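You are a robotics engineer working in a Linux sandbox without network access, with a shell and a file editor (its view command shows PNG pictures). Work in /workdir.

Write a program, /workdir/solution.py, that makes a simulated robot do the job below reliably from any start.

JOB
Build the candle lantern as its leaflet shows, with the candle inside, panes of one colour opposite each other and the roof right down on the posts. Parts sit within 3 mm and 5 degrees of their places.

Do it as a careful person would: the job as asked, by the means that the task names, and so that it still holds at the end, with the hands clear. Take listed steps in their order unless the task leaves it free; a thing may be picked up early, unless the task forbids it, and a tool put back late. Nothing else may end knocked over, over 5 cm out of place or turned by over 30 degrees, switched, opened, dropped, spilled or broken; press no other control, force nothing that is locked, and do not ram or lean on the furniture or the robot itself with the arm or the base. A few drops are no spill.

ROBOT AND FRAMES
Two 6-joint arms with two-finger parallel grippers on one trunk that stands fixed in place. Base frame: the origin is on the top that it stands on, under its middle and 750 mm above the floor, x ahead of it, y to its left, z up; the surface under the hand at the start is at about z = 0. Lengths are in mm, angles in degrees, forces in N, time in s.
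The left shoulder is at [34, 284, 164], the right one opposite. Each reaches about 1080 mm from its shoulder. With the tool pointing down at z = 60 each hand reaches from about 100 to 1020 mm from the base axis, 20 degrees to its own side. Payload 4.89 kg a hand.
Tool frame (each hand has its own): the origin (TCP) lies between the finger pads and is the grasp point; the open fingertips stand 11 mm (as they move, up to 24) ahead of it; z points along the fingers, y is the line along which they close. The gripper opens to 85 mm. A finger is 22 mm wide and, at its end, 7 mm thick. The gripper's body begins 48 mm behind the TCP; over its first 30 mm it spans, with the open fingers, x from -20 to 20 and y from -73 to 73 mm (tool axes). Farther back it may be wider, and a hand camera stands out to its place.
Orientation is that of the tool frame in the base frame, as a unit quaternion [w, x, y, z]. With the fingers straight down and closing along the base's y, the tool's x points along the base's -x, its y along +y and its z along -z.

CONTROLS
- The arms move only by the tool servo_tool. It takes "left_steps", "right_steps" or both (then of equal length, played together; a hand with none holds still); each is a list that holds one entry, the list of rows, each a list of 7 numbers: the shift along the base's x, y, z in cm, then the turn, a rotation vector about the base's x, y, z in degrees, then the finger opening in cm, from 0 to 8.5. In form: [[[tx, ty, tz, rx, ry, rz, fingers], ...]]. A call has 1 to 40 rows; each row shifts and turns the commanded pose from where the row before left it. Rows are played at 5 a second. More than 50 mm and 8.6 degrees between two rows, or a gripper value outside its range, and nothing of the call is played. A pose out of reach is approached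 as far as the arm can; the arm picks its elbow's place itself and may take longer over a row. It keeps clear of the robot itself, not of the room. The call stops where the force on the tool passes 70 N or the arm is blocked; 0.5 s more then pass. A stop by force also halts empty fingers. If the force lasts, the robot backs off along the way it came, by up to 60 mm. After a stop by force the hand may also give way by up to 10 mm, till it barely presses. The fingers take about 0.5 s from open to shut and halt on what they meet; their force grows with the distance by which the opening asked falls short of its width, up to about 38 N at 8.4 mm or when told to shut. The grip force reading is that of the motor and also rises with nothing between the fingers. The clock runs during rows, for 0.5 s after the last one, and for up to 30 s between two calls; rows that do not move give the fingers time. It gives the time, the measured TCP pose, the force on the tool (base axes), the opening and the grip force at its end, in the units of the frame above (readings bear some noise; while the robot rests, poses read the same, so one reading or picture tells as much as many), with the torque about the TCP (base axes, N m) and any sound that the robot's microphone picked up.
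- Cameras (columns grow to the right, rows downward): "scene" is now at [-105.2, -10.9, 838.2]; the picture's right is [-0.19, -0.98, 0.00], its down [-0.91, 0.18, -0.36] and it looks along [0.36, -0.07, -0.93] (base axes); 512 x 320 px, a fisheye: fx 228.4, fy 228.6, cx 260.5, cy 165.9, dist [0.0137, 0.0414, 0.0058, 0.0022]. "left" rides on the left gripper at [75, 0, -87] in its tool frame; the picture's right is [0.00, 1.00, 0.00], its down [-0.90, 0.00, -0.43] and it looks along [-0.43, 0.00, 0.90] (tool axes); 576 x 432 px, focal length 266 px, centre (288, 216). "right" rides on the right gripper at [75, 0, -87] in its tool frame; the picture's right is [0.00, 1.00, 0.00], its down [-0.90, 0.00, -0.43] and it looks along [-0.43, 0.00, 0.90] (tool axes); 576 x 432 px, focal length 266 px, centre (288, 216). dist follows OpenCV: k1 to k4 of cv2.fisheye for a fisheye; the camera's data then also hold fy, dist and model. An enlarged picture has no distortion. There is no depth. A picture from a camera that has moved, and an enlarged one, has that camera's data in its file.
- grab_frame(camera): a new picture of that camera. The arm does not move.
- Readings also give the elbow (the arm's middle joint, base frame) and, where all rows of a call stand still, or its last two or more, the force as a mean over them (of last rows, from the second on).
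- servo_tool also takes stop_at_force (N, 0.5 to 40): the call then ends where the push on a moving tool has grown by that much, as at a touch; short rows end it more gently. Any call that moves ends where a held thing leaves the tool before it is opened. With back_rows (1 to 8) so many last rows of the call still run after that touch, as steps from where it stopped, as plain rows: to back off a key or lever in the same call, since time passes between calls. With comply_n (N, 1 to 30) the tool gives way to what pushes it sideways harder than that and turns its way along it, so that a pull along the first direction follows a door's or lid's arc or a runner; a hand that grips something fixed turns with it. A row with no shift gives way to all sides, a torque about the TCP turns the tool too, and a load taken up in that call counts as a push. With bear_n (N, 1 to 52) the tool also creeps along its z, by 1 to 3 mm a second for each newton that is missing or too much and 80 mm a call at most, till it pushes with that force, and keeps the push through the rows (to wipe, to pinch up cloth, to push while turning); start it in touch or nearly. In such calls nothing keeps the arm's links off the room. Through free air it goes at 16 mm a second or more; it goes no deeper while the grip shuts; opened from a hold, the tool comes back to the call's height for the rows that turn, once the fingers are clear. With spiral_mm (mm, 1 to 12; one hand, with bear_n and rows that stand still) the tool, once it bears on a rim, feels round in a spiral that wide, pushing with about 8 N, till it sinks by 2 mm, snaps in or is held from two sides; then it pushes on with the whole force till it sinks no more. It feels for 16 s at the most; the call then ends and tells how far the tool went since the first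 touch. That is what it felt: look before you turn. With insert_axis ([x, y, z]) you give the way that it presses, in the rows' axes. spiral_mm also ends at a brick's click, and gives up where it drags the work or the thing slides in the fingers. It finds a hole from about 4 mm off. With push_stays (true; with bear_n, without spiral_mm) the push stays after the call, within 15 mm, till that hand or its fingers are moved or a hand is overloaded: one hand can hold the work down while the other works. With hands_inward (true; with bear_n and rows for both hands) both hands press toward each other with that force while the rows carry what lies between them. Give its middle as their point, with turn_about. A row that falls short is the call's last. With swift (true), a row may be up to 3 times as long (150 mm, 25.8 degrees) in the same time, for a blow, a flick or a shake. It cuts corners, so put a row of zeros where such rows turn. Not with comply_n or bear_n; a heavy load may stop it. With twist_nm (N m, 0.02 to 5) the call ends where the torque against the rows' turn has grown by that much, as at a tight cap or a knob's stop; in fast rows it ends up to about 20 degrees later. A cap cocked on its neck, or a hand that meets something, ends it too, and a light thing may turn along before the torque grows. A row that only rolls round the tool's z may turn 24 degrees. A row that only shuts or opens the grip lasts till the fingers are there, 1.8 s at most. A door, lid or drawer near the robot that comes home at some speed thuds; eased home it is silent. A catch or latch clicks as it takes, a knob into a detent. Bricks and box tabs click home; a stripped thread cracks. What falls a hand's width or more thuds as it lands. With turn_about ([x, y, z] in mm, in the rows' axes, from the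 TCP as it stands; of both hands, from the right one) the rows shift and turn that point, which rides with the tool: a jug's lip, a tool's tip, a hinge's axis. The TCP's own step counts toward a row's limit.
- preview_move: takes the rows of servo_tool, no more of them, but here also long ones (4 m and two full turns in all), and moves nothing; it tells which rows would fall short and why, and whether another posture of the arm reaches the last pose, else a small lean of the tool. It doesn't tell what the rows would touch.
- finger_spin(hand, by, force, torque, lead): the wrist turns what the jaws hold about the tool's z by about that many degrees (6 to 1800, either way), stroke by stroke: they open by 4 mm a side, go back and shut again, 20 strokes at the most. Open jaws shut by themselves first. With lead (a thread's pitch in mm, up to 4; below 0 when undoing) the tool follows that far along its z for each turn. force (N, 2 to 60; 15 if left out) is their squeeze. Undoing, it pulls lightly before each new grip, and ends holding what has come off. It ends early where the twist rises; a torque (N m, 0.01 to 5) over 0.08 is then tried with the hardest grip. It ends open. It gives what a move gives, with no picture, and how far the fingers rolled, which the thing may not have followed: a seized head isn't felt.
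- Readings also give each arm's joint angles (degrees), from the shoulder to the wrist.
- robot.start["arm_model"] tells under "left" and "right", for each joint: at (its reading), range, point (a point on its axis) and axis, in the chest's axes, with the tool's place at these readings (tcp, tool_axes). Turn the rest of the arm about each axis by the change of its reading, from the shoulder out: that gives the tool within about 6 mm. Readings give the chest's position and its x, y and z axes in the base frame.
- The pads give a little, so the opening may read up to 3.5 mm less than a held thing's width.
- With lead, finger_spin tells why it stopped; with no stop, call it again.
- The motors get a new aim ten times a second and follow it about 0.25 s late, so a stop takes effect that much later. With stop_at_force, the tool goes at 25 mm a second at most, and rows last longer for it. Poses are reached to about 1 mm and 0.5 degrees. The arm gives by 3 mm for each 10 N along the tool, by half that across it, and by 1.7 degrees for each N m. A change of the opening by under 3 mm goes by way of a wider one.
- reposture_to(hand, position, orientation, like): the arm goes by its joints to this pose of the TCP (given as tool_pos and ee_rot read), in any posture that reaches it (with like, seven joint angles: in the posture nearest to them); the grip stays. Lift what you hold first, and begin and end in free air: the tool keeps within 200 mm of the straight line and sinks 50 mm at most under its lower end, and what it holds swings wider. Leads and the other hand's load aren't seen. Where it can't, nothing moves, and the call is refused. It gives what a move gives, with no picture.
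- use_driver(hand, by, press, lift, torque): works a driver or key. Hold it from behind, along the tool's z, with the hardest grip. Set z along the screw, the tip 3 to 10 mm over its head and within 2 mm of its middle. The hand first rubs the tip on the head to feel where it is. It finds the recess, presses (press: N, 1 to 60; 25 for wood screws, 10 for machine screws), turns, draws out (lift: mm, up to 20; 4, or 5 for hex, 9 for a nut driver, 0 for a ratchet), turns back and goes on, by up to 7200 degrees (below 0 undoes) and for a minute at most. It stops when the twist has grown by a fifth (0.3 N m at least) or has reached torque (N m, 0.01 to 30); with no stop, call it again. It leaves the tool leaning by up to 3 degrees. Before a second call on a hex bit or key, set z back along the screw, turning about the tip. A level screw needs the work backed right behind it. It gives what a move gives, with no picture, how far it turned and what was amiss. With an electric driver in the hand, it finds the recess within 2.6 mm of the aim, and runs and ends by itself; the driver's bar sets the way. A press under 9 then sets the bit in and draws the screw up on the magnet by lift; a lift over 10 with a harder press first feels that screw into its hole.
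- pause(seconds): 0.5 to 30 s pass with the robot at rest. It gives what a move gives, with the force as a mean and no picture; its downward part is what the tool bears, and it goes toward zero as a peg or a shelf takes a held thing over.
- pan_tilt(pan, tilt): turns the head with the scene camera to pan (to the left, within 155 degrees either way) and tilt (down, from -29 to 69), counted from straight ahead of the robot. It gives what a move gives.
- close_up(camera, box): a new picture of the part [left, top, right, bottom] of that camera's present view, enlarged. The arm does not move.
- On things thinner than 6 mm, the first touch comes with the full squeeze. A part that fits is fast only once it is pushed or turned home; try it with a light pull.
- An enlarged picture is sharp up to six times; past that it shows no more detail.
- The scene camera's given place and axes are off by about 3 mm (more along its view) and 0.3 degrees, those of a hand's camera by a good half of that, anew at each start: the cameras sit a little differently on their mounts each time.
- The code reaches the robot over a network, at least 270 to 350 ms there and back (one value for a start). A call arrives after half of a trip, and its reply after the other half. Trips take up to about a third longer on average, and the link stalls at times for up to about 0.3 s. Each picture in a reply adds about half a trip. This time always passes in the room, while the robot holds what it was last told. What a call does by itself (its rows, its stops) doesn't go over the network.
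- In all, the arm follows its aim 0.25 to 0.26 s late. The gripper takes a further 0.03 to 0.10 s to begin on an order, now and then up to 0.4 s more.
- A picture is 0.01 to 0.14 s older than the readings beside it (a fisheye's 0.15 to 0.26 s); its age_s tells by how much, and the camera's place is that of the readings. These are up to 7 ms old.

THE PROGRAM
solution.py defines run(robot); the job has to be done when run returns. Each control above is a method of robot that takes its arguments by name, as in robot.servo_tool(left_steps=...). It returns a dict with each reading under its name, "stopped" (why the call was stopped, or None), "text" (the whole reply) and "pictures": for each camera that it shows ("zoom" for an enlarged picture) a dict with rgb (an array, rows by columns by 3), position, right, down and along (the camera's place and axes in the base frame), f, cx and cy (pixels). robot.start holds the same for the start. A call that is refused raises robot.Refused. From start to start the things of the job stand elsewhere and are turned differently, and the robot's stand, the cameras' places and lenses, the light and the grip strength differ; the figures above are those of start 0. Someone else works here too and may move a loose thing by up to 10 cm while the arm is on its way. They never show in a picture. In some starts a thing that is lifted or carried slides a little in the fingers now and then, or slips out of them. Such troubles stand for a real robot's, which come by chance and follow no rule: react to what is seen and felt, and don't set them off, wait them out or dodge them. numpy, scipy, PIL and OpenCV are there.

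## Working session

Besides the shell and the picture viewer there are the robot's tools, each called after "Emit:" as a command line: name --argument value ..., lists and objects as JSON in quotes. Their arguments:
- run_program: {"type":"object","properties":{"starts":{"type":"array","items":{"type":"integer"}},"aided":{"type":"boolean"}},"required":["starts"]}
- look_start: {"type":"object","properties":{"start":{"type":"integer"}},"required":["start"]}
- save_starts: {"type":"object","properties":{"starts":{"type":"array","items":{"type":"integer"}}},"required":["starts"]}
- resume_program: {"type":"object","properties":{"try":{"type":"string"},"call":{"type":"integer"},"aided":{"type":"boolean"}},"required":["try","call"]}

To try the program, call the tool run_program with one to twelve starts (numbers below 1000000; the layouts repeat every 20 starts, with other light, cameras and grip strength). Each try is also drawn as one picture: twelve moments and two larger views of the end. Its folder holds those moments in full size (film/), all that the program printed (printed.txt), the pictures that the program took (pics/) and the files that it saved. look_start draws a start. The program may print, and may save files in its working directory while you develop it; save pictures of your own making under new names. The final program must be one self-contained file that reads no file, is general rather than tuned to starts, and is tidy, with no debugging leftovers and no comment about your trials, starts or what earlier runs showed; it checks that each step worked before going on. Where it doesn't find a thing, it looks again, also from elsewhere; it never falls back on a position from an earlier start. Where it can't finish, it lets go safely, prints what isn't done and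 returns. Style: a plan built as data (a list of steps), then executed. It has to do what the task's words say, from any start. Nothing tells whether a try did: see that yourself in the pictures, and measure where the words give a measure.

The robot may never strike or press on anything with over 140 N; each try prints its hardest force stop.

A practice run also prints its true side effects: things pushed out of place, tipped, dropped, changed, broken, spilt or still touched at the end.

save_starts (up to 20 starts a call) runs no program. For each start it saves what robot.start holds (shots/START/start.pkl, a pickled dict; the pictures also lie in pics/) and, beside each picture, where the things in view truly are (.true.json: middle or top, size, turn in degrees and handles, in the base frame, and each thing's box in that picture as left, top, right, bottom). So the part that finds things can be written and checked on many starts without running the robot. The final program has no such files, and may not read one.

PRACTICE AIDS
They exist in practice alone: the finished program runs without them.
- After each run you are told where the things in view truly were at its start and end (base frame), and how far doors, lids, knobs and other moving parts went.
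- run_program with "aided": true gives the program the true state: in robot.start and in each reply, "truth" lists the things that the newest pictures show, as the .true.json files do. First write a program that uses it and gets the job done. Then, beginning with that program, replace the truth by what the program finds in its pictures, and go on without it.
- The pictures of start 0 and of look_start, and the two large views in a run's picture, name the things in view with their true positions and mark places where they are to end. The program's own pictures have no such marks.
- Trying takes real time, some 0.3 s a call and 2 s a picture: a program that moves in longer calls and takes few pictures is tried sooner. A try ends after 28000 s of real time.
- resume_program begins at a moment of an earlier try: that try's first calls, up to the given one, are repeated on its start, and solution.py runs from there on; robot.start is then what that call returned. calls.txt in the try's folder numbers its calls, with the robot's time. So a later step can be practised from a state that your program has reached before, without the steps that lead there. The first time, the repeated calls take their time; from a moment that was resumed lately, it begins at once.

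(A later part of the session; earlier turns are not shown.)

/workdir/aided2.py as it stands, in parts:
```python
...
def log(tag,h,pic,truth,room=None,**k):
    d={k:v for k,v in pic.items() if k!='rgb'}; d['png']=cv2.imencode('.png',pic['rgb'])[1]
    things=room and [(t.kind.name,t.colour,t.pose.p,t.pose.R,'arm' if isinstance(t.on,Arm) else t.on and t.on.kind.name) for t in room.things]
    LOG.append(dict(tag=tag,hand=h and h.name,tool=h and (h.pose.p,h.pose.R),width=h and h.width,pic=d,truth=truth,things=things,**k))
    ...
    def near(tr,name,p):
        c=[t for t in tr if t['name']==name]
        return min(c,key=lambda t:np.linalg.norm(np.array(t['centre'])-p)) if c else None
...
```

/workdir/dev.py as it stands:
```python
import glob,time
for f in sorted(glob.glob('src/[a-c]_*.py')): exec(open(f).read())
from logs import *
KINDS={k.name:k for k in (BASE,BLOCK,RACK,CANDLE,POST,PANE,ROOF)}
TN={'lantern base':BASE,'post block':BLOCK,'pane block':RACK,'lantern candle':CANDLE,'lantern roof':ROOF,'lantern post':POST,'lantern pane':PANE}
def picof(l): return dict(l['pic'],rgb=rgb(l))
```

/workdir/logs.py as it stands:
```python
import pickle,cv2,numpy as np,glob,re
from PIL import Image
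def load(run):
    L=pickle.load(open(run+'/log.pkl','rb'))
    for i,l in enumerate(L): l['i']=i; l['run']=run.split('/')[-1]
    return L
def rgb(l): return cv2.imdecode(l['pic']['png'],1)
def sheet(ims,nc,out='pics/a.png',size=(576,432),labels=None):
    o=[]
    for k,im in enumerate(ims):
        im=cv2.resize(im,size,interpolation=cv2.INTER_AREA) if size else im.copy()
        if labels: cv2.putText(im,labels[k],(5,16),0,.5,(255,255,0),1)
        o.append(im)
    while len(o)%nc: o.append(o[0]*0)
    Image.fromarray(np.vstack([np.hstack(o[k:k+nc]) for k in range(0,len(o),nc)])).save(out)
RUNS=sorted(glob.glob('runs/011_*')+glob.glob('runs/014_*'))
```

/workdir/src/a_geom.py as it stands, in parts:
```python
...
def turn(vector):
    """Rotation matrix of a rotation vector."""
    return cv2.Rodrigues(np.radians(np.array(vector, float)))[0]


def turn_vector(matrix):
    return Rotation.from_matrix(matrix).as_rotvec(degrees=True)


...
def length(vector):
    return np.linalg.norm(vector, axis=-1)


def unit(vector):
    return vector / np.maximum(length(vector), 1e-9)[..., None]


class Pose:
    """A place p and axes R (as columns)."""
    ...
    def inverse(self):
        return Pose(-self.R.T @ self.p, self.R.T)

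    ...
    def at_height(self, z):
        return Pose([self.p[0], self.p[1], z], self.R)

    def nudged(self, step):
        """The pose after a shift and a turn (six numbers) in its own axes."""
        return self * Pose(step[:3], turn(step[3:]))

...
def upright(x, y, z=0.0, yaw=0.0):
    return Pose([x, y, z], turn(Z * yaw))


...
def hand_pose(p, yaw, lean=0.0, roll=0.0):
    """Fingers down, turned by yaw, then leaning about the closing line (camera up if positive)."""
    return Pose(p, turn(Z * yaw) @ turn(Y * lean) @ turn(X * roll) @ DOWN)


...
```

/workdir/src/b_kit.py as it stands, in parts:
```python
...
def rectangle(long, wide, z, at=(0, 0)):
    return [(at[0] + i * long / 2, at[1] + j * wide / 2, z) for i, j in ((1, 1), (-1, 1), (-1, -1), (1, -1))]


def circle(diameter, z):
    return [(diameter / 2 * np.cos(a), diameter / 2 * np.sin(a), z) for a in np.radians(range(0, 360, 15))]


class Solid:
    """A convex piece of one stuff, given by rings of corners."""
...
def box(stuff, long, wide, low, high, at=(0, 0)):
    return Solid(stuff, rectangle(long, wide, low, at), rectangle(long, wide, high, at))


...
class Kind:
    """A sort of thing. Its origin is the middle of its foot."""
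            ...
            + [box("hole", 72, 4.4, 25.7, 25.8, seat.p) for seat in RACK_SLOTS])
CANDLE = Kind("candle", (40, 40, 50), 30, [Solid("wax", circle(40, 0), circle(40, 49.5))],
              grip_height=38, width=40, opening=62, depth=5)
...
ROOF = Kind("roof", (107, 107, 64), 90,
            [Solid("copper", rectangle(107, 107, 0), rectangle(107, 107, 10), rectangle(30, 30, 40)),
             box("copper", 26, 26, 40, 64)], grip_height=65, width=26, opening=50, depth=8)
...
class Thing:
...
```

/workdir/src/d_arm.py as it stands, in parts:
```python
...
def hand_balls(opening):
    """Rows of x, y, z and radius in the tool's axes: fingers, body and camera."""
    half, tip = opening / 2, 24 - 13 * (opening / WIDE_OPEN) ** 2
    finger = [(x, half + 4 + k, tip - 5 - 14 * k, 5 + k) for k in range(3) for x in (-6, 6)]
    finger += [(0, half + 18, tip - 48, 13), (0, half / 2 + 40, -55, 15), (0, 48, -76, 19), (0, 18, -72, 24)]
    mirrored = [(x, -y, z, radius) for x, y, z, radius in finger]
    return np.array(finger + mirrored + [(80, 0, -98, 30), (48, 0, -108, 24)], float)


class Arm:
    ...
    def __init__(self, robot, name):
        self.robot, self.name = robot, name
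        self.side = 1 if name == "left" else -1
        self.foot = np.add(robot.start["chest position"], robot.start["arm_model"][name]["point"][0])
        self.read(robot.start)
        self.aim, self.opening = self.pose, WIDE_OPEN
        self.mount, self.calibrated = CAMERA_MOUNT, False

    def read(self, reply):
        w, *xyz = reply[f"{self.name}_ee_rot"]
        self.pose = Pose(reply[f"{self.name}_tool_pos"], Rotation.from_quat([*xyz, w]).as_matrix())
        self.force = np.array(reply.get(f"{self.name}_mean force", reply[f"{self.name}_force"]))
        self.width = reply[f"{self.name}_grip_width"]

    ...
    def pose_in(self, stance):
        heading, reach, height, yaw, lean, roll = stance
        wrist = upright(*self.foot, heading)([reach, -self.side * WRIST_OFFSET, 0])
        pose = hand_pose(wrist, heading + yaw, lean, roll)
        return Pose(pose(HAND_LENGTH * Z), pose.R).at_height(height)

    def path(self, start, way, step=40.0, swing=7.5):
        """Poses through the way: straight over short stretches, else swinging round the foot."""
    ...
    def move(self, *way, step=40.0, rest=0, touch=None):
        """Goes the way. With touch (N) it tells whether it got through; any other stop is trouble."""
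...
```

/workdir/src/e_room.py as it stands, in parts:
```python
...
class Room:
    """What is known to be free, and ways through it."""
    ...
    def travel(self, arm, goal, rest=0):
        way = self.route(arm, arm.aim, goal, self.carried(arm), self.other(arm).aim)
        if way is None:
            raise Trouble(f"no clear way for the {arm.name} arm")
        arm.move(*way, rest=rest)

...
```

View /workdir/pics/a.png

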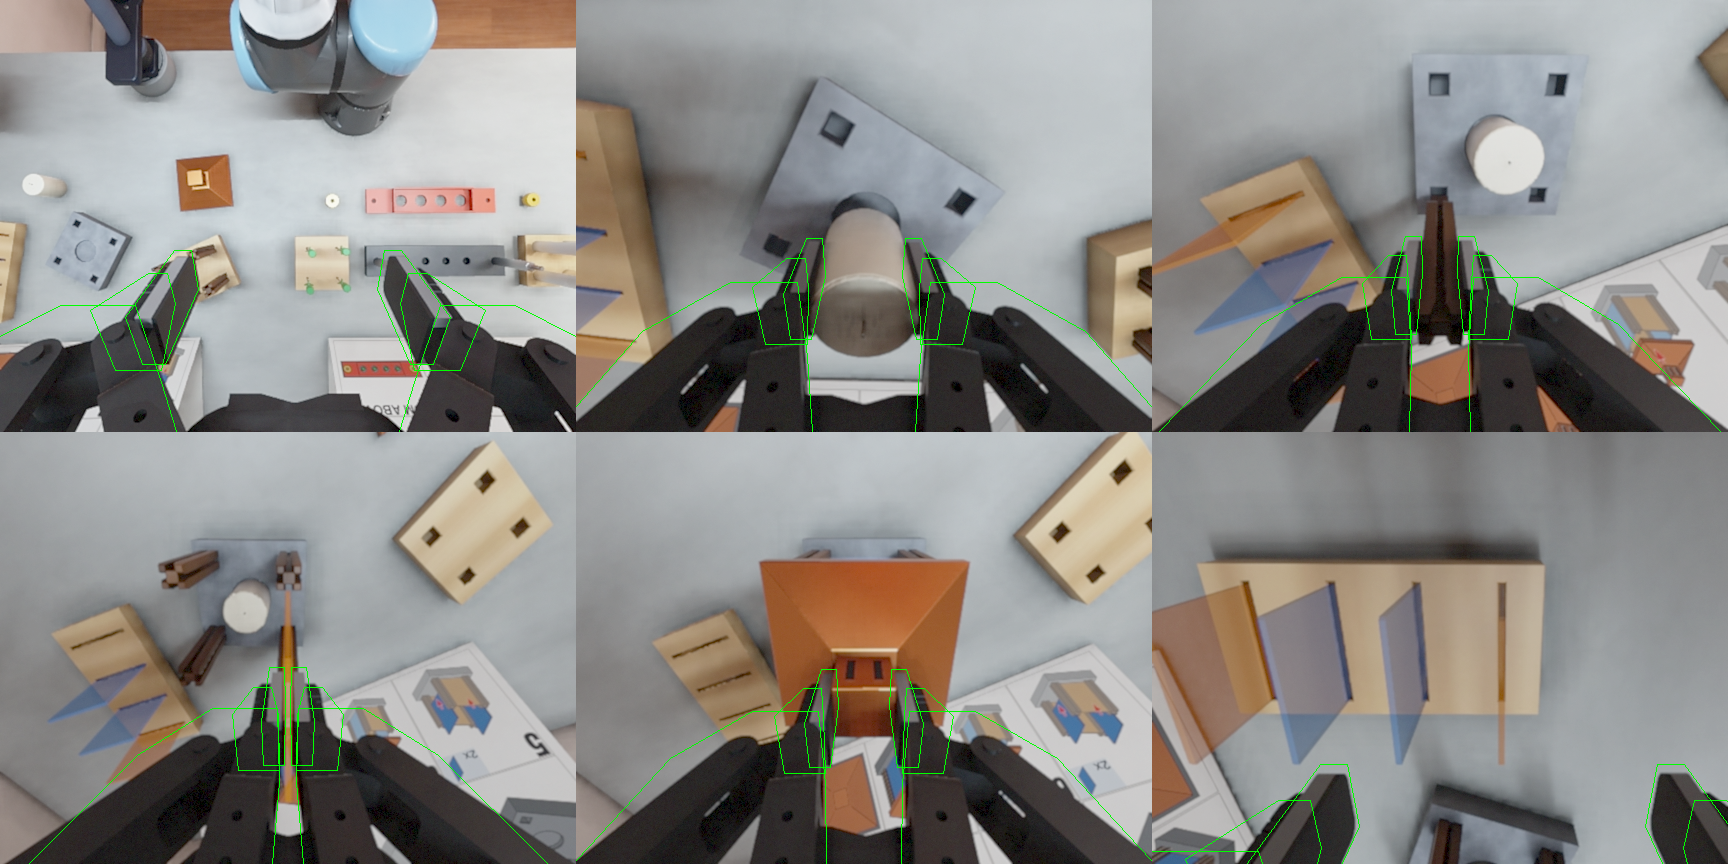

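```bash
cd /workdir; cat > src/c_edges.py <<'EOF'
# ---------------------------------------------------------------- measuring by outlines

CAMERA_MOUNT = Pose([75, 0, -88], turn(-25.47 * Y) @ turn(90 * Z))
MOUNT_DOUBT = np.array([2, 2, 2, 0.25, 0.25, 0.25])
WIDE_OPEN = 85.0
BRIGHT, WARM, RED = np.array([[1 / 3, 1 / 3, 1 / 3], [1, 0, -1], [1, -1, 0]])
# For each stuff: the mix of log colours that steps up by 1 or more at its outline, except against these.
CUES = {"dark": (-BRIGHT / 0.25, ("hole", "hand")),
        "hole": (-BRIGHT / 0.2, ("dark", "hand")),
        "wood": (WARM / 0.25, ("dark", "hole", "amber", "copper")),
        "copper": ((WARM + RED) / 0.6, ("amber",)),
        "wax": ((WARM + BRIGHT) / 0.25, ("wood", "amber", "copper")),
        "amber": (WARM / 0.2, ("copper",)),
        "blue": (-WARM / 0.2, ())}


def fingertip(opening):
    return 24 - 13 * (opening / WIDE_OPEN) ** 2


def gripper(opening):
    """The gripper's shape, in the tool's axes."""
    half, tip = opening / 2, fingertip(opening)
    finger = [(22, half, half + 7.5, tip), (23, half, half + 19, tip - 38)]
    links = [(39, half + 1, half + 16, tip - 44), (40, 6, 20, -82), (26, half + 18, half + 37, tip - 52),
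             (26, 40, 62, -90)]
    solids = [Solid("hand", *(rectangle(wide, outer - inner, z, (0, side * (inner + outer) / 2))
                              for wide, inner, outer, z in rings)) for side in (1, -1) for rings in (finger, links)]
    return Kind("gripper", (40, 146, 100), 180, solids + [box("hand", 75, 80, -140, -78)])


class View:
    """A picture and the camera that took it."""

    def __init__(self, picture, arm=None):
        self.logs = np.log(picture["rgb"].astype(np.float32) + 15)
        self.size = np.array(self.logs.shape[1::-1])
        self.f, self.centre = picture["f"], np.array([picture["cx"], picture["cy"]]) - 0.5
        self.camera = Pose(picture["position"], np.transpose([picture[axis] for axis in ("right", "down", "along")]))
        self.hand, self.slopes = [], {}
        if arm:
            self.tool, self.camera = arm.pose, arm.pose * arm.mount
            self.hand = [Thing(gripper(arm.width), arm.pose)]

    def project(self, points, camera=None):
        local = (camera or self.camera).inverse()(points)
        return local[..., :2] / np.maximum(local[..., 2:], 1) * self.f + self.centre

    def shows(self, pixels, margin=4):
        return ((pixels > margin) & (pixels < self.size - 1 - margin)).all(-1)

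    def cast(self, pixels, things):
        """The distance and the stuff of what is seen at each pixel."""
        rays = unit(np.column_stack([(pixels - self.centre) / self.f, np.ones(len(pixels))])) @ self.camera.R.T
        distances, stuffs = [np.full(len(pixels), 1e4)], ["table"]
        for thing in things + self.hand:
            pose = thing.pose
            eye, local = pose.inverse()(self.camera.p), rays @ pose.R
            for solid in thing.kind.solids:
                facing = solid.planes[:, :3] @ local.T + 1e-12
                reach = -(solid.planes[:, :3] @ eye + solid.planes[:, 3])[:, None] / facing
                enter, leave = np.where(facing < 0, reach, 0).max(0), np.where(facing > 0, reach, 1e4).min(0)
                distances.append(np.where(enter < leave, enter, np.inf))
                stuffs.append(thing.colour or solid.stuff)
        return np.min(distances, 0), np.array(stuffs)[np.argmin(distances, 0)]

    def steps(self, edges, pixels, blur):
        """The step in each edge point's cue, into its solid, at these pixels (trial, point, 2)."""
        found = np.zeros(pixels.shape[:2])
        for stuff in set(edges.stuffs):
            if (stuff, blur) not in self.slopes:
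                cue = cv2.GaussianBlur(self.logs @ CUES[stuff][0].astype(np.float32), (0, 0), blur)
                slopes = [cv2.Scharr(cue, -1, *order) for order in ((1, 0), (0, 1))]
                self.slopes[stuff, blur] = np.dstack(slopes) * np.float32(np.hypot(blur, 1.2) * 2.5 / 32)
            own = edges.stuffs == stuff
            slope = cv2.remap(self.slopes[stuff, blur], pixels[:, own].astype(np.float32), None, cv2.INTER_CUBIC)
            found[:, own] = -(slope * edges.normals[own]).sum(-1)
        return found


class Edges:
    """Points of a thing's outline, and of what stands on it, that a view should show."""

    def __init__(self, view, things, subject, spacing=5):
        points, normals, stuffs = [np.zeros((0, 3))], [np.zeros((0, 2))], []
        for thing in [subject] + [thing for thing in things if thing.on is subject]:
            for solid in thing.kind.solids:
                stuff, corners = thing.colour or solid.stuff, thing.pose(solid.corners)
                if stuff not in CUES or view.camera.inverse()(corners)[:, 2].min() < 20:
                    continue
                pixels = view.project(corners)
                hull = cv2.convexHull(pixels.astype(np.float32), returnPoints=False)[:, 0]
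                for a, b in zip(hull, np.roll(hull, -1)):
                    along = pixels[b] - pixels[a]
                    count = int(min(length(along), 400) / spacing + 0.4)
                    points.append(corners[a] + np.outer((np.arange(count) + 0.5) / max(count, 1), corners[b] - corners[a]))
                    normals.append(np.tile(unit(along)[::-1] * [1, -1], (count, 1)))
                    stuffs += [stuff] * count
        points, normals, stuffs = np.vstack(points), np.vstack(normals), np.array(stuffs, str)
        pixels = view.project(points)
        (_, distance), (inside, outside) = (np.split(part, 2) for part in
                                            view.cast(np.vstack([pixels - normals, pixels + 3 * normals]), things))
        keep = view.shows(pixels) & (inside == stuffs) & (outside != stuffs)
        keep &= distance > length(points - view.camera.p) - 10
        for stuff, (_, rivals) in CUES.items():
            keep &= (stuffs != stuff) | ~np.isin(outside, rivals)
        self.view, self.normals, self.stuffs = view, normals[keep], stuffs[keep]
        self.points = subject.pose.inverse()(points[keep])

    def match(self, pose, reach=3.0):
        """Finds the picture's edge next to each point, and how clear it is."""
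        offsets = np.arange(-reach, reach + 0.01, 0.2)
        pixels = self.view.project(pose(self.points)) + offsets[:, None, None] * self.normals
        steps = self.view.steps(self, pixels, 1.0)
        self.found = pixels[steps.argmax(0), np.arange(len(self.points))]
        self.weights = np.clip(steps.max(0), 0, 1) * (np.abs(offsets[steps.argmax(0)]) < reach - 0.1)

    def misses(self, pose, camera=None):
        return ((self.view.project(pose(self.points), camera) - self.found) * self.normals).sum(1)


@dataclass
class Fit:
    pose: Pose
    support: float = 0          # the share of the outline that is where it should be
    edges: Edges = None


def fit(view, things, subject, spans, pivot=None):
    """Lays a thing's outline on a view, by shifts and turns of up to spans in the pivot's axes."""
    kept, start = subject.place, subject.pose
    pivot = pivot or start
    axes = np.diag(np.array(spans, float))[np.nonzero(spans)]
    grid = np.array(list(itertools.product(np.linspace(-1, 1, 9), repeat=len(axes))))

    def pose_at(shares):
        return pivot.nudged(shares @ axes) * pivot.inverse() * start

    def edges_at(shares):
        subject.place = kept * start.inverse() * pose_at(shares)
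        edges = Edges(view, things, subject)
        subject.place = kept
        return edges

    shares, scale = np.zeros(len(axes)), 1.0
    while True:
        edges = edges_at(shares)
        if len(edges.points) < 12:
            return Fit(start)
        pixels = view.project(pose_at(shares)(edges.points))
        drifts = np.array([view.project(pose_at(shares + axis)(edges.points)) - pixels
                           for axis in np.eye(len(axes)) * scale / 4])
        stride = length(drifts).mean(1).max()
        if stride < 1 and scale < 1:
            break
        steps = view.steps(edges, pixels + np.tensordot(grid * 4, drifts, 1), max(1, round(0.5 * stride)))
        trials = shares + grid * scale
        shares = trials[np.argmax(np.clip(steps, -0.3, 1).mean(1) - 0.02 * (trials ** 2).sum(1))]
        scale /= 3
    for reach in (3.0, 2.0):
        edges.match(pose_at(shares), reach)
        shares = least_squares(lambda x: np.append(edges.misses(pose_at(x)) * edges.weights, x), shares,
                               loss="soft_l1", f_scale=0.7, xtol=1e-3).x
    pose = pose_at(shares)
    return Fit(pose, np.mean((edges.weights > 0.5) & (np.abs(edges.misses(pose)) < 1.5)), edges)


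def adjust_mount(mount, fits):
    """The camera's place on the tool, and the pose of a thing, from fits of it in several views."""
    def pose_at(x):
        return fits[0].pose.nudged([x[6], x[7], 0, 0, 0, x[8]])

    def misses(x):
        return np.concatenate([x[:6] / MOUNT_DOUBT * 2] + [
            edges.misses(pose_at(x), edges.view.tool * mount.nudged(x[:6])) * edges.weights
            for edges in (one.edges for one in fits)])

    x = least_squares(misses, least_squares(misses, np.zeros(9)).x, loss="soft_l1", f_scale=0.7).x
    return mount.nudged(x[:6]), pose_at(x)


EOF
cat >> dev.py <<'EOF'
import types
def arm_of(l,mounts=None):
    if not l['hand']: return None
    return types.SimpleNamespace(pose=Pose(*l['tool']),width=l['width'],mount=(mounts or {}).get(l['hand'],CAMERA_MOUNT))
def view_of(l,mounts=None): return View(picof(l),arm_of(l,mounts))
def things_of(l):
    out=[];by={}
    for name,col,p,R,on in l['things']:
        P=Pose(p,R); t=Thing(KINDS[name],P,None,col); t.held=on=='arm'
        if on in by: t.on=by[on]; t.place=by[on].pose.inverse()*P
        out.append(t); by.setdefault(name,t)
    return out
def truth_pose(l,kind,near):
    c=[t for t in l['truth'] if TN.get(t['name']) is kind]
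    if not c: return None
    t=min(c,key=lambda t:length(np.array(t['centre'][:2])-near[:2]))
    return upright(*t['centre'][:2],t['foot_top_z'][0],t['yaw'])
def draw(l,f,gamma=.6):
    im=(255*(rgb(l)/255.)**gamma).astype(np.uint8); e=f.edges
    if e is None: return im
    m=e.misses(f.pose)
    for uv,w,d in zip(e.view.project(f.pose(e.points)),e.weights,m):
        cv2.circle(im,tuple(int(round(c)) for c in uv),1,(0,255,0) if w>.5 and abs(d)<1.5 else (255,0,255),-1)
    return im
def mounts_of(L,verbose=False):
    M={}
    for h in('left','right'):
        F=[]
        for l in L:
            if l['tag']=='cal' and l['hand']==h:
                T=things_of(l); F.append(fit(view_of(l),T,T[0],[8,8,0,0,0,5]))
        if F:
            M[h],p=adjust_mount(CAMERA_MOUNT,F); d=CAMERA_MOUNT.inverse()*M[h]
            if verbose:
                print(L[0]['run'],h,[round(f.support,2) for f in F],np.round(d.p,1),np.round(turn_vector(d.R),2),'base',np.round(p.p-T[0].pose.p,2)[:2],round(p.yaw-T[0].pose.yaw,2),
                 [round(float(np.median(abs(f.edges.misses(p,f.edges.view.tool*M[h])))),2) for f in F])
    return M
EOF
sed -i '/^WIDE_OPEN = 85.0/d; s/half, tip = opening \/ 2, 24 - 13 \* (opening \/ WIDE_OPEN) \*\* 2/half, tip = opening \/ 2, fingertip(opening)/' src/d_arm.py
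cat > t7.py <<'EOF'
exec(open('dev.py').read())
t0=time.time()
for r in RUNS: 
    L=load(r); mounts_of(L,True)
print(time.time()-t0)
EOF
python3 t7.py
```

```text
011_start1 left [np.float64(1.0), np.float64(1.0), np.float64(1.0), np.float64(0.99)] [ 0.2 -0.5 -0.8] [0.01 0.13 0.02] base [-0.07  0.06] -0.04 [0.69, 0.44, 0.32, 0.25]
011_start1 right [np.float64(0.47), np.float64(0.43), np.float64(0.49), np.float64(0.46)] [1.2 1.  1.8] [ 0.08 -0.    0.09] base [-0.07  0.09] -0.09 [0.83, 1.22, 0.88, 0.96]
011_start11 left [np.float64(0.88), np.float64(0.82), np.float64(0.92), np.float64(0.82)] [-1.1 -0.2 -2.1] [0.23 0.04 0.14] base [ 0.16 -0.46] -0.2 [0.35, 0.54, 0.57, 0.6]
011_start11 right [np.float64(0.69), np.float64(0.53), np.float64(0.67), np.float64(0.71)] [-0.2 -0.5  1.3] [ 0.18 -0.01 -0.18] base [-0.38 -0.32] -0.06 [0.61, 0.71, 0.72, 0.66]
014_start10 left [np.float64(1.0), np.float64(1.0), np.float64(1.0), np.float64(1.0)] [-2.1 -1.4 -0.4] [0.03 0.03 0.06] base [-0.12 -0.15] 0.34 [0.41, 0.35, 0.3, 0.32]
014_start10 right [np.float64(0.79), np.float64(0.65), np.float64(0.79), np.float64(0.65)] [-0.9  0.4 -0.5] [ 0.38  0.03 -0.03] base [ 0.1  -0.16] 0.32 [0.66, 0.92, 0.69, 0.76]
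014_start16 right [np.float64(1.0), np.float64(0.95), np.float64(0.96), np.float64(0.97)] [0.6 0.8 1.4] [ 0.27 -0.08 -0.1 ] base [ 0.13 -0.35] 0.34 [0.39, 0.24, 0.25, 0.42]
014_start21 left [np.float64(0.69), np.float64(0.74), np.float64(0.71), np.float64(0.62)] [ 0.4 -1.5 -2.5] [-0.19  0.09 -0.16] base [-0.01 -0.04] 0.02 [0.69, 0.84, 0.62, 0.76]
014_start21 right [np.float64(1.0), np.float64(1.0), np.float64(0.98), np.float64(1.0)] [-1.   0.6 -0.2] [ 0.03 -0.1   0.02] base [-0.3   0.17] -0.14 [0.35, 0.36, 0.41, 0.37]
014_start3 left [np.float64(0.93), np.float64(0.79), np.float64(0.61), np.float64(0.45)] [-1.1 -0.2  3.1] [-0.18  0.11  0.14] base [-0.28  0.52] -0.47 [0.51, 0.49, 0.42, 0.62]
014_start3 right [np.float64(0.83), np.float64(0.72), np.float64(0.83), np.float64(0.81)] [-1.6 -0.1  0.7] [-0.1  -0.09 -0.05] base [-0.38 -0.2 ] -0.42 [0.45, 0.63, 0.57, 0.43]
014_start4 left [np.float64(0.79), np.float64(0.78), np.float64(0.8), np.float64(0.72)] [-1.6 -0.4  0.3] [-0.12 -0.04  0.32] base [-0.23  0.29] -0.43 [0.57, 0.51, 0.56, 0.82]
014_start4 right [np.float64(0.99), np.float64(0.97), np.float64(0.95), np.float64(0.96)] [-0.2  0.2 -0. ] [0.22 0.03 0.27] base [-0.61  0.44] -0.47 [0.59, 0.56, 0.49, 0.63]
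014_start5 left [np.float64(1.0), np.float64(1.0), np.float64(1.0), np.float64(0.99)] [ 0.3 -0.9 -1.1] [-0.01 -0.04  0.03] base [-0.19  0.13] -0.39 [0.45, 0.49, 0.36, 0.57]
014_start5 right [np.float64(0.81), np.float64(0.69), np.float64(0.7), np.float64(0.78)] [-0.1 -0.5 -0.4] [-0.   -0.1  -0.13] base [-0.22 -0.14] -0.22 [0.94, 0.97, 0.87, 0.86]
014_start6 left [np.float64(1.0), np.float64(0.98), np.float64(1.0), np.float64(1.0)] [ 0.4  0.  -1.5] [0.03 0.17 0.08] base [-0.03  0.3 ] 0.4 [0.63, 0.37, 0.32, 0.41]
014_start6 right [np.float64(0.53), np.float64(0.56), np.float64(0.65), np.float64(0.67)] [ 0.  -3.1 -2.2] [ 0.11 -0.07  0.06] base [-0.28 -0.25] 0.35 [0.83, 0.91, 0.85, 0.84]
014_start7 left [np.float64(1.0), np.float64(0.97), np.float64(1.0), np.float64(0.95)] [-0.2 -1.6  0.3] [ 0.02  0.19 -0.1 ] base [0.42 0.23] 0.19 [0.57, 0.55, 0.45, 0.34]
014_start7 right [np.float64(0.73), np.float64(0.73), np.float64(0.67), np.float64(0.6)] [ 0.5 -0.2 -2.2] [-0.01  0.02 -0.03] base [0.19 0.11] 0.22 [0.47, 0.67, 0.83, 0.66]
16.38437032699585
```

```bash
cd /workdir; cat > t8.py <<'EOF'
exec(open('dev.py').read())
ims=[]
for r,h,k in (('011_start1','right',1),('014_start3','left',3),('014_start6','right',0),('014_start4','left',0),('014_start21','left',3),('014_start10','left',0)):
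    L=load('runs/'+r); l=[l for l in L if l['tag']=='cal' and l['hand']==h][k]
    T=things_of(l); f=fit(view_of(l),T,T[0],[8,8,0,0,0,5]); ims.append(draw(l,f))
    e=f.edges; m=e.misses(f.pose)
    print(r,{str(s):(int((e.stuffs==s).sum()),round(float(np.median(m[e.stuffs==s])),2),round(float(np.median(e.weights[e.stuffs==s])),2)) for s in set(e.stuffs)})
sheet(ims,3)
EOF
python3 t8.py
```

```text
011_start1 {'amber': (87, -0.04, 0.02), 'wax': (62, -1.58, 0.0), 'dark': (334, 0.28, 1.0), 'hole': (5, 1.12, 1.0)}
014_start3 {'hole': (120, 0.28, 1.0)}
014_start6 {'wax': (71, -0.58, 1.0), 'dark': (295, 0.73, 1.0), 'hole': (6, -2.01, 0.0)}
014_start4 {'wax': (72, -1.65, 1.0), 'dark': (81, 0.18, 1.0), 'hole': (79, 0.02, 1.0)}
014_start21 {'wax': (69, -0.17, 0.0), 'hole': (121, 0.12, 1.0)}
014_start10 {'hole': (103, 0.2, 1.0)}
```

View /workdir/pics/a.png

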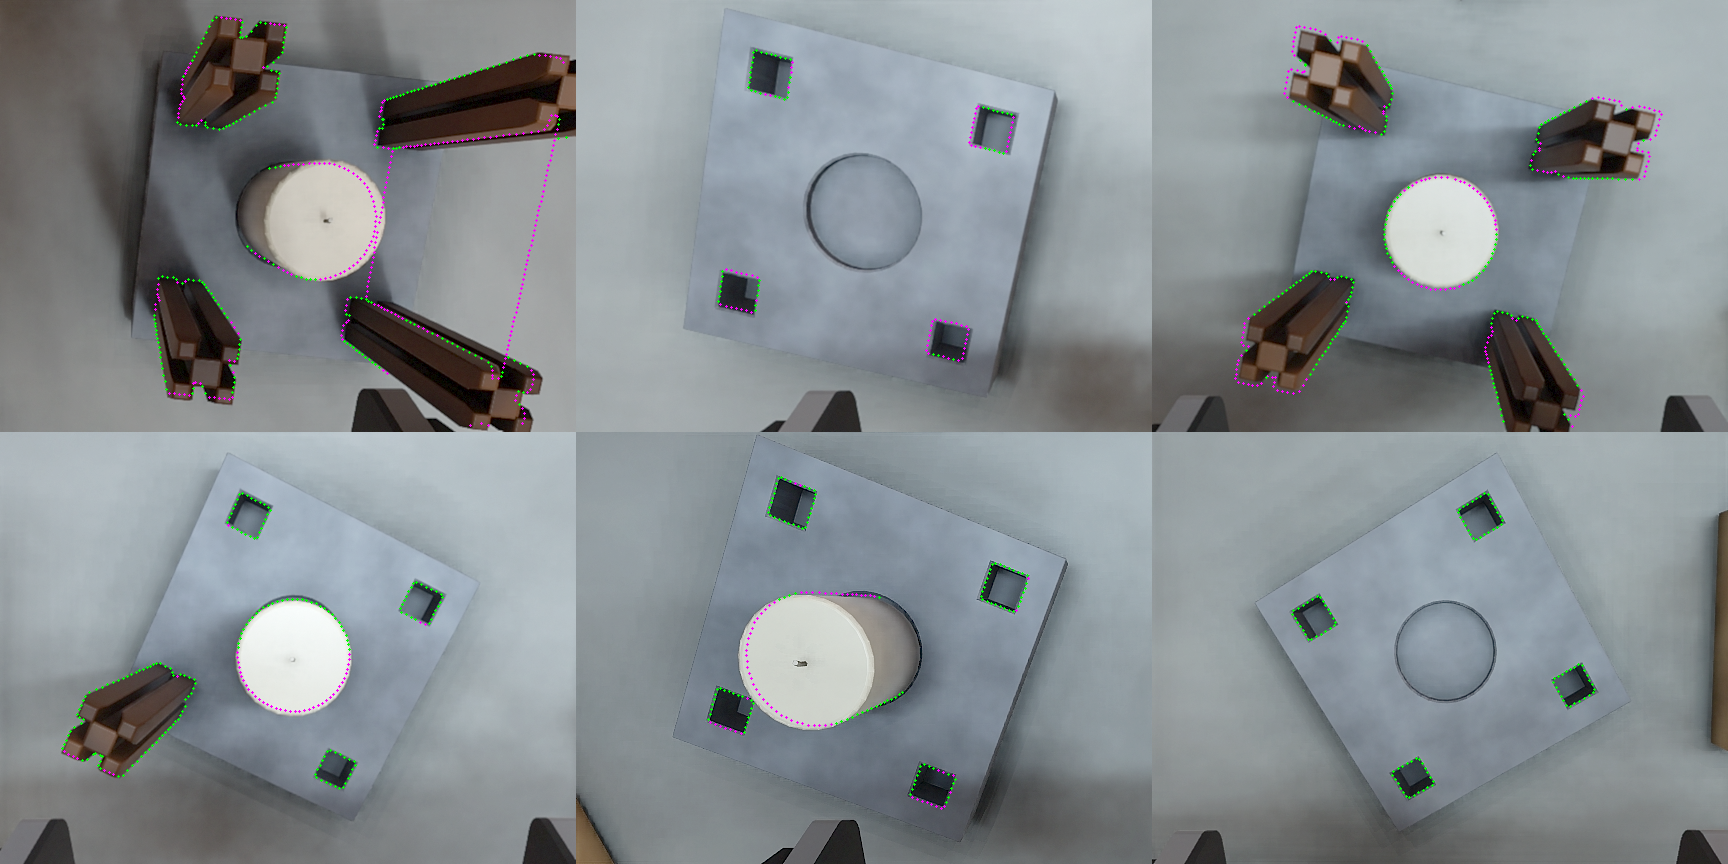

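```bash
cd /workdir; sed -i 's/for thing in \[subject\] + \[thing for thing in things if thing.on is subject\]:/for thing in [subject] + [thing for thing in things if thing.on is subject and thing.kind is POST]:/' src/c_edges.py
python3 - <<'EOF'
s=open('/workdir/dev.py').read()
a=s.index('def mounts_of')
s=s[:a]+'''def mounts_of(L,verbose=False):
    M={}
    for h in('left','right'):
        C=[l for l in L if l['tag']=='cal' and l['hand']==h]
        if not C: continue
        M[h]=CAMERA_MOUNT; T=things_of(C[0]); p0=T[0].pose
        for span in (8,2):
            F=[fit(view_of(l,M),T,T[0],[span,span,0,0,0,span*.6]) for l in C]
            M[h],T[0].place=adjust_mount(CAMERA_MOUNT,F); d=CAMERA_MOUNT.inverse()*M[h]; p=T[0].place
        if verbose:
            print(L[0]['run'],h,np.round([f.support for f in F],2),np.round(d.p,1),np.round(turn_vector(d.R),2),'base',np.round(p.p-p0.p,2)[:2],round(p.yaw-p0.yaw,2),
                 [round(float(np.median(abs(f.edges.misses(p,f.edges.view.tool*M[h])))),2) for f in F])
    return M
import os
def all_mounts(redo=False):
    if redo or not os.path.exists('mounts.pkl'):
        pickle.dump({r:{h:(m.p,m.R) for h,m in mounts_of(load(r),True).items()} for r in RUNS},open('mounts.pkl','wb'))
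    return {r:{h:Pose(*m) for h,m in M.items()} for r,M in pickle.load(open('mounts.pkl','rb')).items()}
'''
open('/workdir/dev.py','w').write(s)
EOF
cat > t9.py <<'EOF'
exec(open('dev.py').read())
MM=all_mounts(True)
D=[(l,MM[r]) for r in RUNS for l in load(r)]
def scan(name,tags,kind,make,values,spans):
    S=[(view_of(l,M),things_of(l)) for l,M in D if l['tag'] in tags][:24]
    for v in values:
        kind.solids=make(*v); sup=[];mis=[];off=[]
        for view,T in S:
            t=[t for t in T if t.kind is kind][0]; f=fit(view,T,t,spans)
            if f.edges: sup.append(f.support); m=f.edges.misses(f.pose)[f.edges.weights>.5]; mis.append((np.median(m),np.median(abs(m)))); off.append(view.tool.R.T@(f.pose.p-t.pose.p))
        print(name,v,round(np.mean(sup),3),round(np.min(sup),2),np.round(np.mean(mis,0),2),np.round(np.mean(off,0),2),np.round(np.std(off,0),2))
scan('candle',('hover candle','after candle'),CANDLE,lambda d,h:[Solid("wax", circle(d, 0), circle(d, h))],[(40,50),(40,52),(40,53),(40,54),(40,55),(39.5,54),(39.5,55)],[4,4,0,0,0,0])
scan('roof',('hover roof',),ROOF,lambda d,h:[Solid("copper", rectangle(d, d, 0), rectangle(d, d, h), rectangle(30, 30, 40)),box("copper", 26, 26, 40, 64)],[(107,10),(107,8),(107,12),(106,10),(106,12),(108,8)],[4,4,0,0,0,3])
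EOF
python3 t9.py
```

```text
011_start1 left [1. 1. 1. 1.] [ 0.2 -0.5 -0.8] [0.01 0.13 0.02] base [-0.07  0.07] -0.03 [0.76, 0.44, 0.38, 0.28]
011_start1 right [0.76 0.64 0.81 0.77] [1.3 1.  2.6] [ 0.13 -0.02  0.12] base [-0.04  0.19] -0.16 [0.6, 0.75, 0.56, 0.59]
011_start11 left [1.   0.94 0.97 0.9 ] [-1.2 -0.6 -2.2] [0.15 0.06 0.13] base [ 0.16 -0.45] -0.19 [0.37, 0.54, 0.58, 0.5]
011_start11 right [0.83 0.85 0.87 0.87] [-0.2 -0.4  1.6] [ 0.17  0.02 -0.18] base [-0.13 -0.4 ] -0.08 [0.71, 0.79, 0.53, 0.53]
014_start10 left [1. 1. 1. 1.] [-2.  -1.4 -0.4] [0.04 0.03 0.06] base [-0.12 -0.15] 0.34 [0.43, 0.4, 0.3, 0.31]
014_start10 right [1.   0.95 0.97 0.96] [-0.6 -0.2 -0.8] [ 0.26 -0.03  0.03] base [ 0.09 -0.07] 0.28 [0.5, 0.54, 0.46, 0.63]
014_start16 right [1. 1. 1. 1.] [0.7 0.7 1.4] [ 0.27 -0.09 -0.1 ] base [ 0.14 -0.34] 0.35 [0.42, 0.29, 0.24, 0.42]
014_start21 left [1.   1.   0.99 1.  ] [ 0.  -0.7 -3.1] [-0.05  0.18 -0.18] base [-0.01 -0.15] 0.05 [0.6, 0.33, 0.43, 0.39]
014_start21 right [1.   1.   0.98 1.  ] [-1.1  0.5 -0.2] [ 0.02 -0.1   0.01] base [-0.3   0.17] -0.13 [0.35, 0.34, 0.4, 0.36]
014_start3 left [1.   0.98 0.98 0.96] [-0.9 -0.6  3.2] [-0.28  0.07  0.13] base [-0.25  0.52] -0.46 [0.58, 0.58, 0.5, 0.47]
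014_start3 right [0.93 0.84 0.96 0.95] [-1.6 -0.1  0.8] [-0.1  -0.1  -0.06] base [-0.36 -0.21] -0.42 [0.42, 0.55, 0.5, 0.35]
014_start4 left [0.95 0.92 0.96 0.95] [-1.7 -0.4  0.2] [-0.12 -0.03  0.31] base [-0.28  0.27] -0.39 [0.41, 0.42, 0.5, 0.71]
014_start4 right [0.99 0.95 0.93 0.98] [-0.2  0.3 -0. ] [0.23 0.03 0.27] base [-0.6   0.43] -0.47 [0.59, 0.51, 0.43, 0.61]
014_start5 left [1.   1.   0.98 0.98] [ 0.3 -0.9 -1.1] [-0.01 -0.03  0.03] base [-0.2   0.13] -0.39 [0.44, 0.5, 0.38, 0.55]
014_start5 right [0.88 0.76 0.82 0.81] [-0.  -0.5 -0.4] [ 0.   -0.12 -0.12] base [-0.22 -0.12] -0.24 [0.94, 0.83, 0.65, 0.86]
014_start6 left [1.   0.99 1.   0.99] [ 0.4  0.  -1.5] [0.03 0.17 0.07] base [-0.02  0.3 ] 0.4 [0.57, 0.39, 0.36, 0.46]
014_start6 right [0.91 0.85 0.89 0.95] [-0.2 -2.1 -4.7] [ 0.23 -0.06  0.04] base [-0.06 -0.34] 0.3 [0.47, 0.65, 0.57, 0.57]
014_start7 left [1.   0.98 1.   0.98] [-0.2 -1.6  0.3] [ 0.03  0.2  -0.1 ] base [0.42 0.23] 0.2 [0.54, 0.51, 0.47, 0.39]
014_start7 right [0.92 0.92 0.87 0.86] [ 0.4 -0.  -2.9] [ 0.    0.06 -0.  ] base [0.19 0.15] 0.22 [0.39, 0.58, 0.61, 0.58]
candle (40, 50) 0.87 0.54 [-0.83  0.83] [-1.33  0.1  -0.07] [0.65 0.57 0.14]
candle (40, 52) 0.981 0.77 [-0.54  0.56] [-0.66  0.11 -0.05] [0.44 0.54 0.11]
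candle (40, 53) 0.995 0.95 [-0.39  0.42] [-0.39  0.1  -0.03] [0.4  0.54 0.1 ]
candle (40, 54) 0.997 0.95 [-0.21  0.3 ] [-0.1   0.1  -0.02] [0.41 0.54 0.09]
candle (40, 55) 0.991 0.91 [-0.05  0.27] [ 0.19  0.09 -0.  ] [0.43 0.53 0.09]
candle (39.5, 54) 0.967 0.73 [-0.54  0.57] [-0.22  0.12 -0.02] [0.41 0.55 0.09]
candle (39.5, 55) 0.988 0.89 [-0.37  0.43] [ 0.06  0.11 -0.01] [0.41 0.53 0.09]
roof (107, 10) 0.988 0.93 [0.15 0.3 ] [-0.36 -0.1  -0.03] [0.48 0.34 0.06]
roof (107, 8) 0.942 0.88 [-0.48  0.48] [-0.6  -0.02 -0.05] [0.43 0.4  0.08]
roof (107, 12) 0.891 0.75 [0.59 0.62] [-0.22 -0.14 -0.02] [0.49 0.32 0.03]
roof (106, 10) 0.935 0.86 [-0.55  0.55] [-0.13  0.01 -0.02] [0.43 0.42 0.03]
roof (106, 12) 0.982 0.92 [0.02 0.3 ] [ 0.1  -0.08 -0.01] [0.48 0.34 0.02]
roof (108, 8) 0.992 0.94 [0.24 0.31] [-0.8  -0.11 -0.06] [0.48 0.33 0.09]
```

```bash
cd /workdir; python3 - <<'EOF'
s=open('/workdir/src/b_kit.py').read()
s=s.replace('''CANDLE = Kind("candle", (40, 40, 50), 30, [Solid("wax", circle(40, 0), circle(40, 49.5))],''','''CANDLE = Kind("candle", (40, 40, 55), 30, [Solid("wax", circle(40, 0), circle(40, 54.5))],''')
s=s.replace('rectangle(107, 107, 0), rectangle(107, 107, 10)','rectangle(106.5, 106.5, 0), rectangle(106.5, 106.5, 11)')
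open('/workdir/src/b_kit.py','w').write(s)
EOF
cat > survey_dev.py <<'EOF'
import pickle
LOG=[]
def log(tag,h,pic,truth):
    d={k:v for k,v in pic.items() if k!='rgb'}; d['png']=cv2.imencode('.png',pic['rgb'])[1]
    LOG.append(dict(tag=tag,hand=h and h.name,tool=h and (h.pose.p,h.pose.R),width=h and h.width,pic=d,truth=truth,things=None,arms=[(a.pose.p,a.pose.R) for a in ARMS]))
def run(robot):
    global ARMS
    room=Room(robot); ARMS=L,R=room.arms
    for h in (L,R): h.move(h.aim.at_height(max(h.aim.p[2],360)))
    for h in (L,R):
        room.travel(h,hand_pose(h.foot*[1,1,0]+[290,-h.side*134,430],0,28),rest=3)
    for h in (L,R):
        r=robot.grab_frame(camera=h.name); log('survey',h,r['pictures'][h.name],r['truth'])
    robot.pan_tilt(pan=0,tilt=69)
    for box in ([156,50,356,250],[116,30,396,290]):
        r=robot.close_up(camera='scene',box=box); log('scene',None,r['pictures']['zoom'],r['truth'])
    for h in (L,R): room.travel(h,h.pose_in([0,400,400,0,0,0]),rest=3)
    for h in (L,R):
        r=robot.grab_frame(camera=h.name); log('survey2',h,r['pictures'][h.name],r['truth'])
    r=robot.close_up(camera='scene',box=[156,50,356,250]); log('scene2',None,r['pictures']['zoom'],r['truth'])
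    pickle.dump(LOG,open('log.pkl','wb'))
EOF
cat src/a_geom.py src/b_kit.py src/c_edges.py src/d_arm.py src/e_room.py survey_dev.py > solution.py; python3 -c "import solution"
```

```text
(no output)
```

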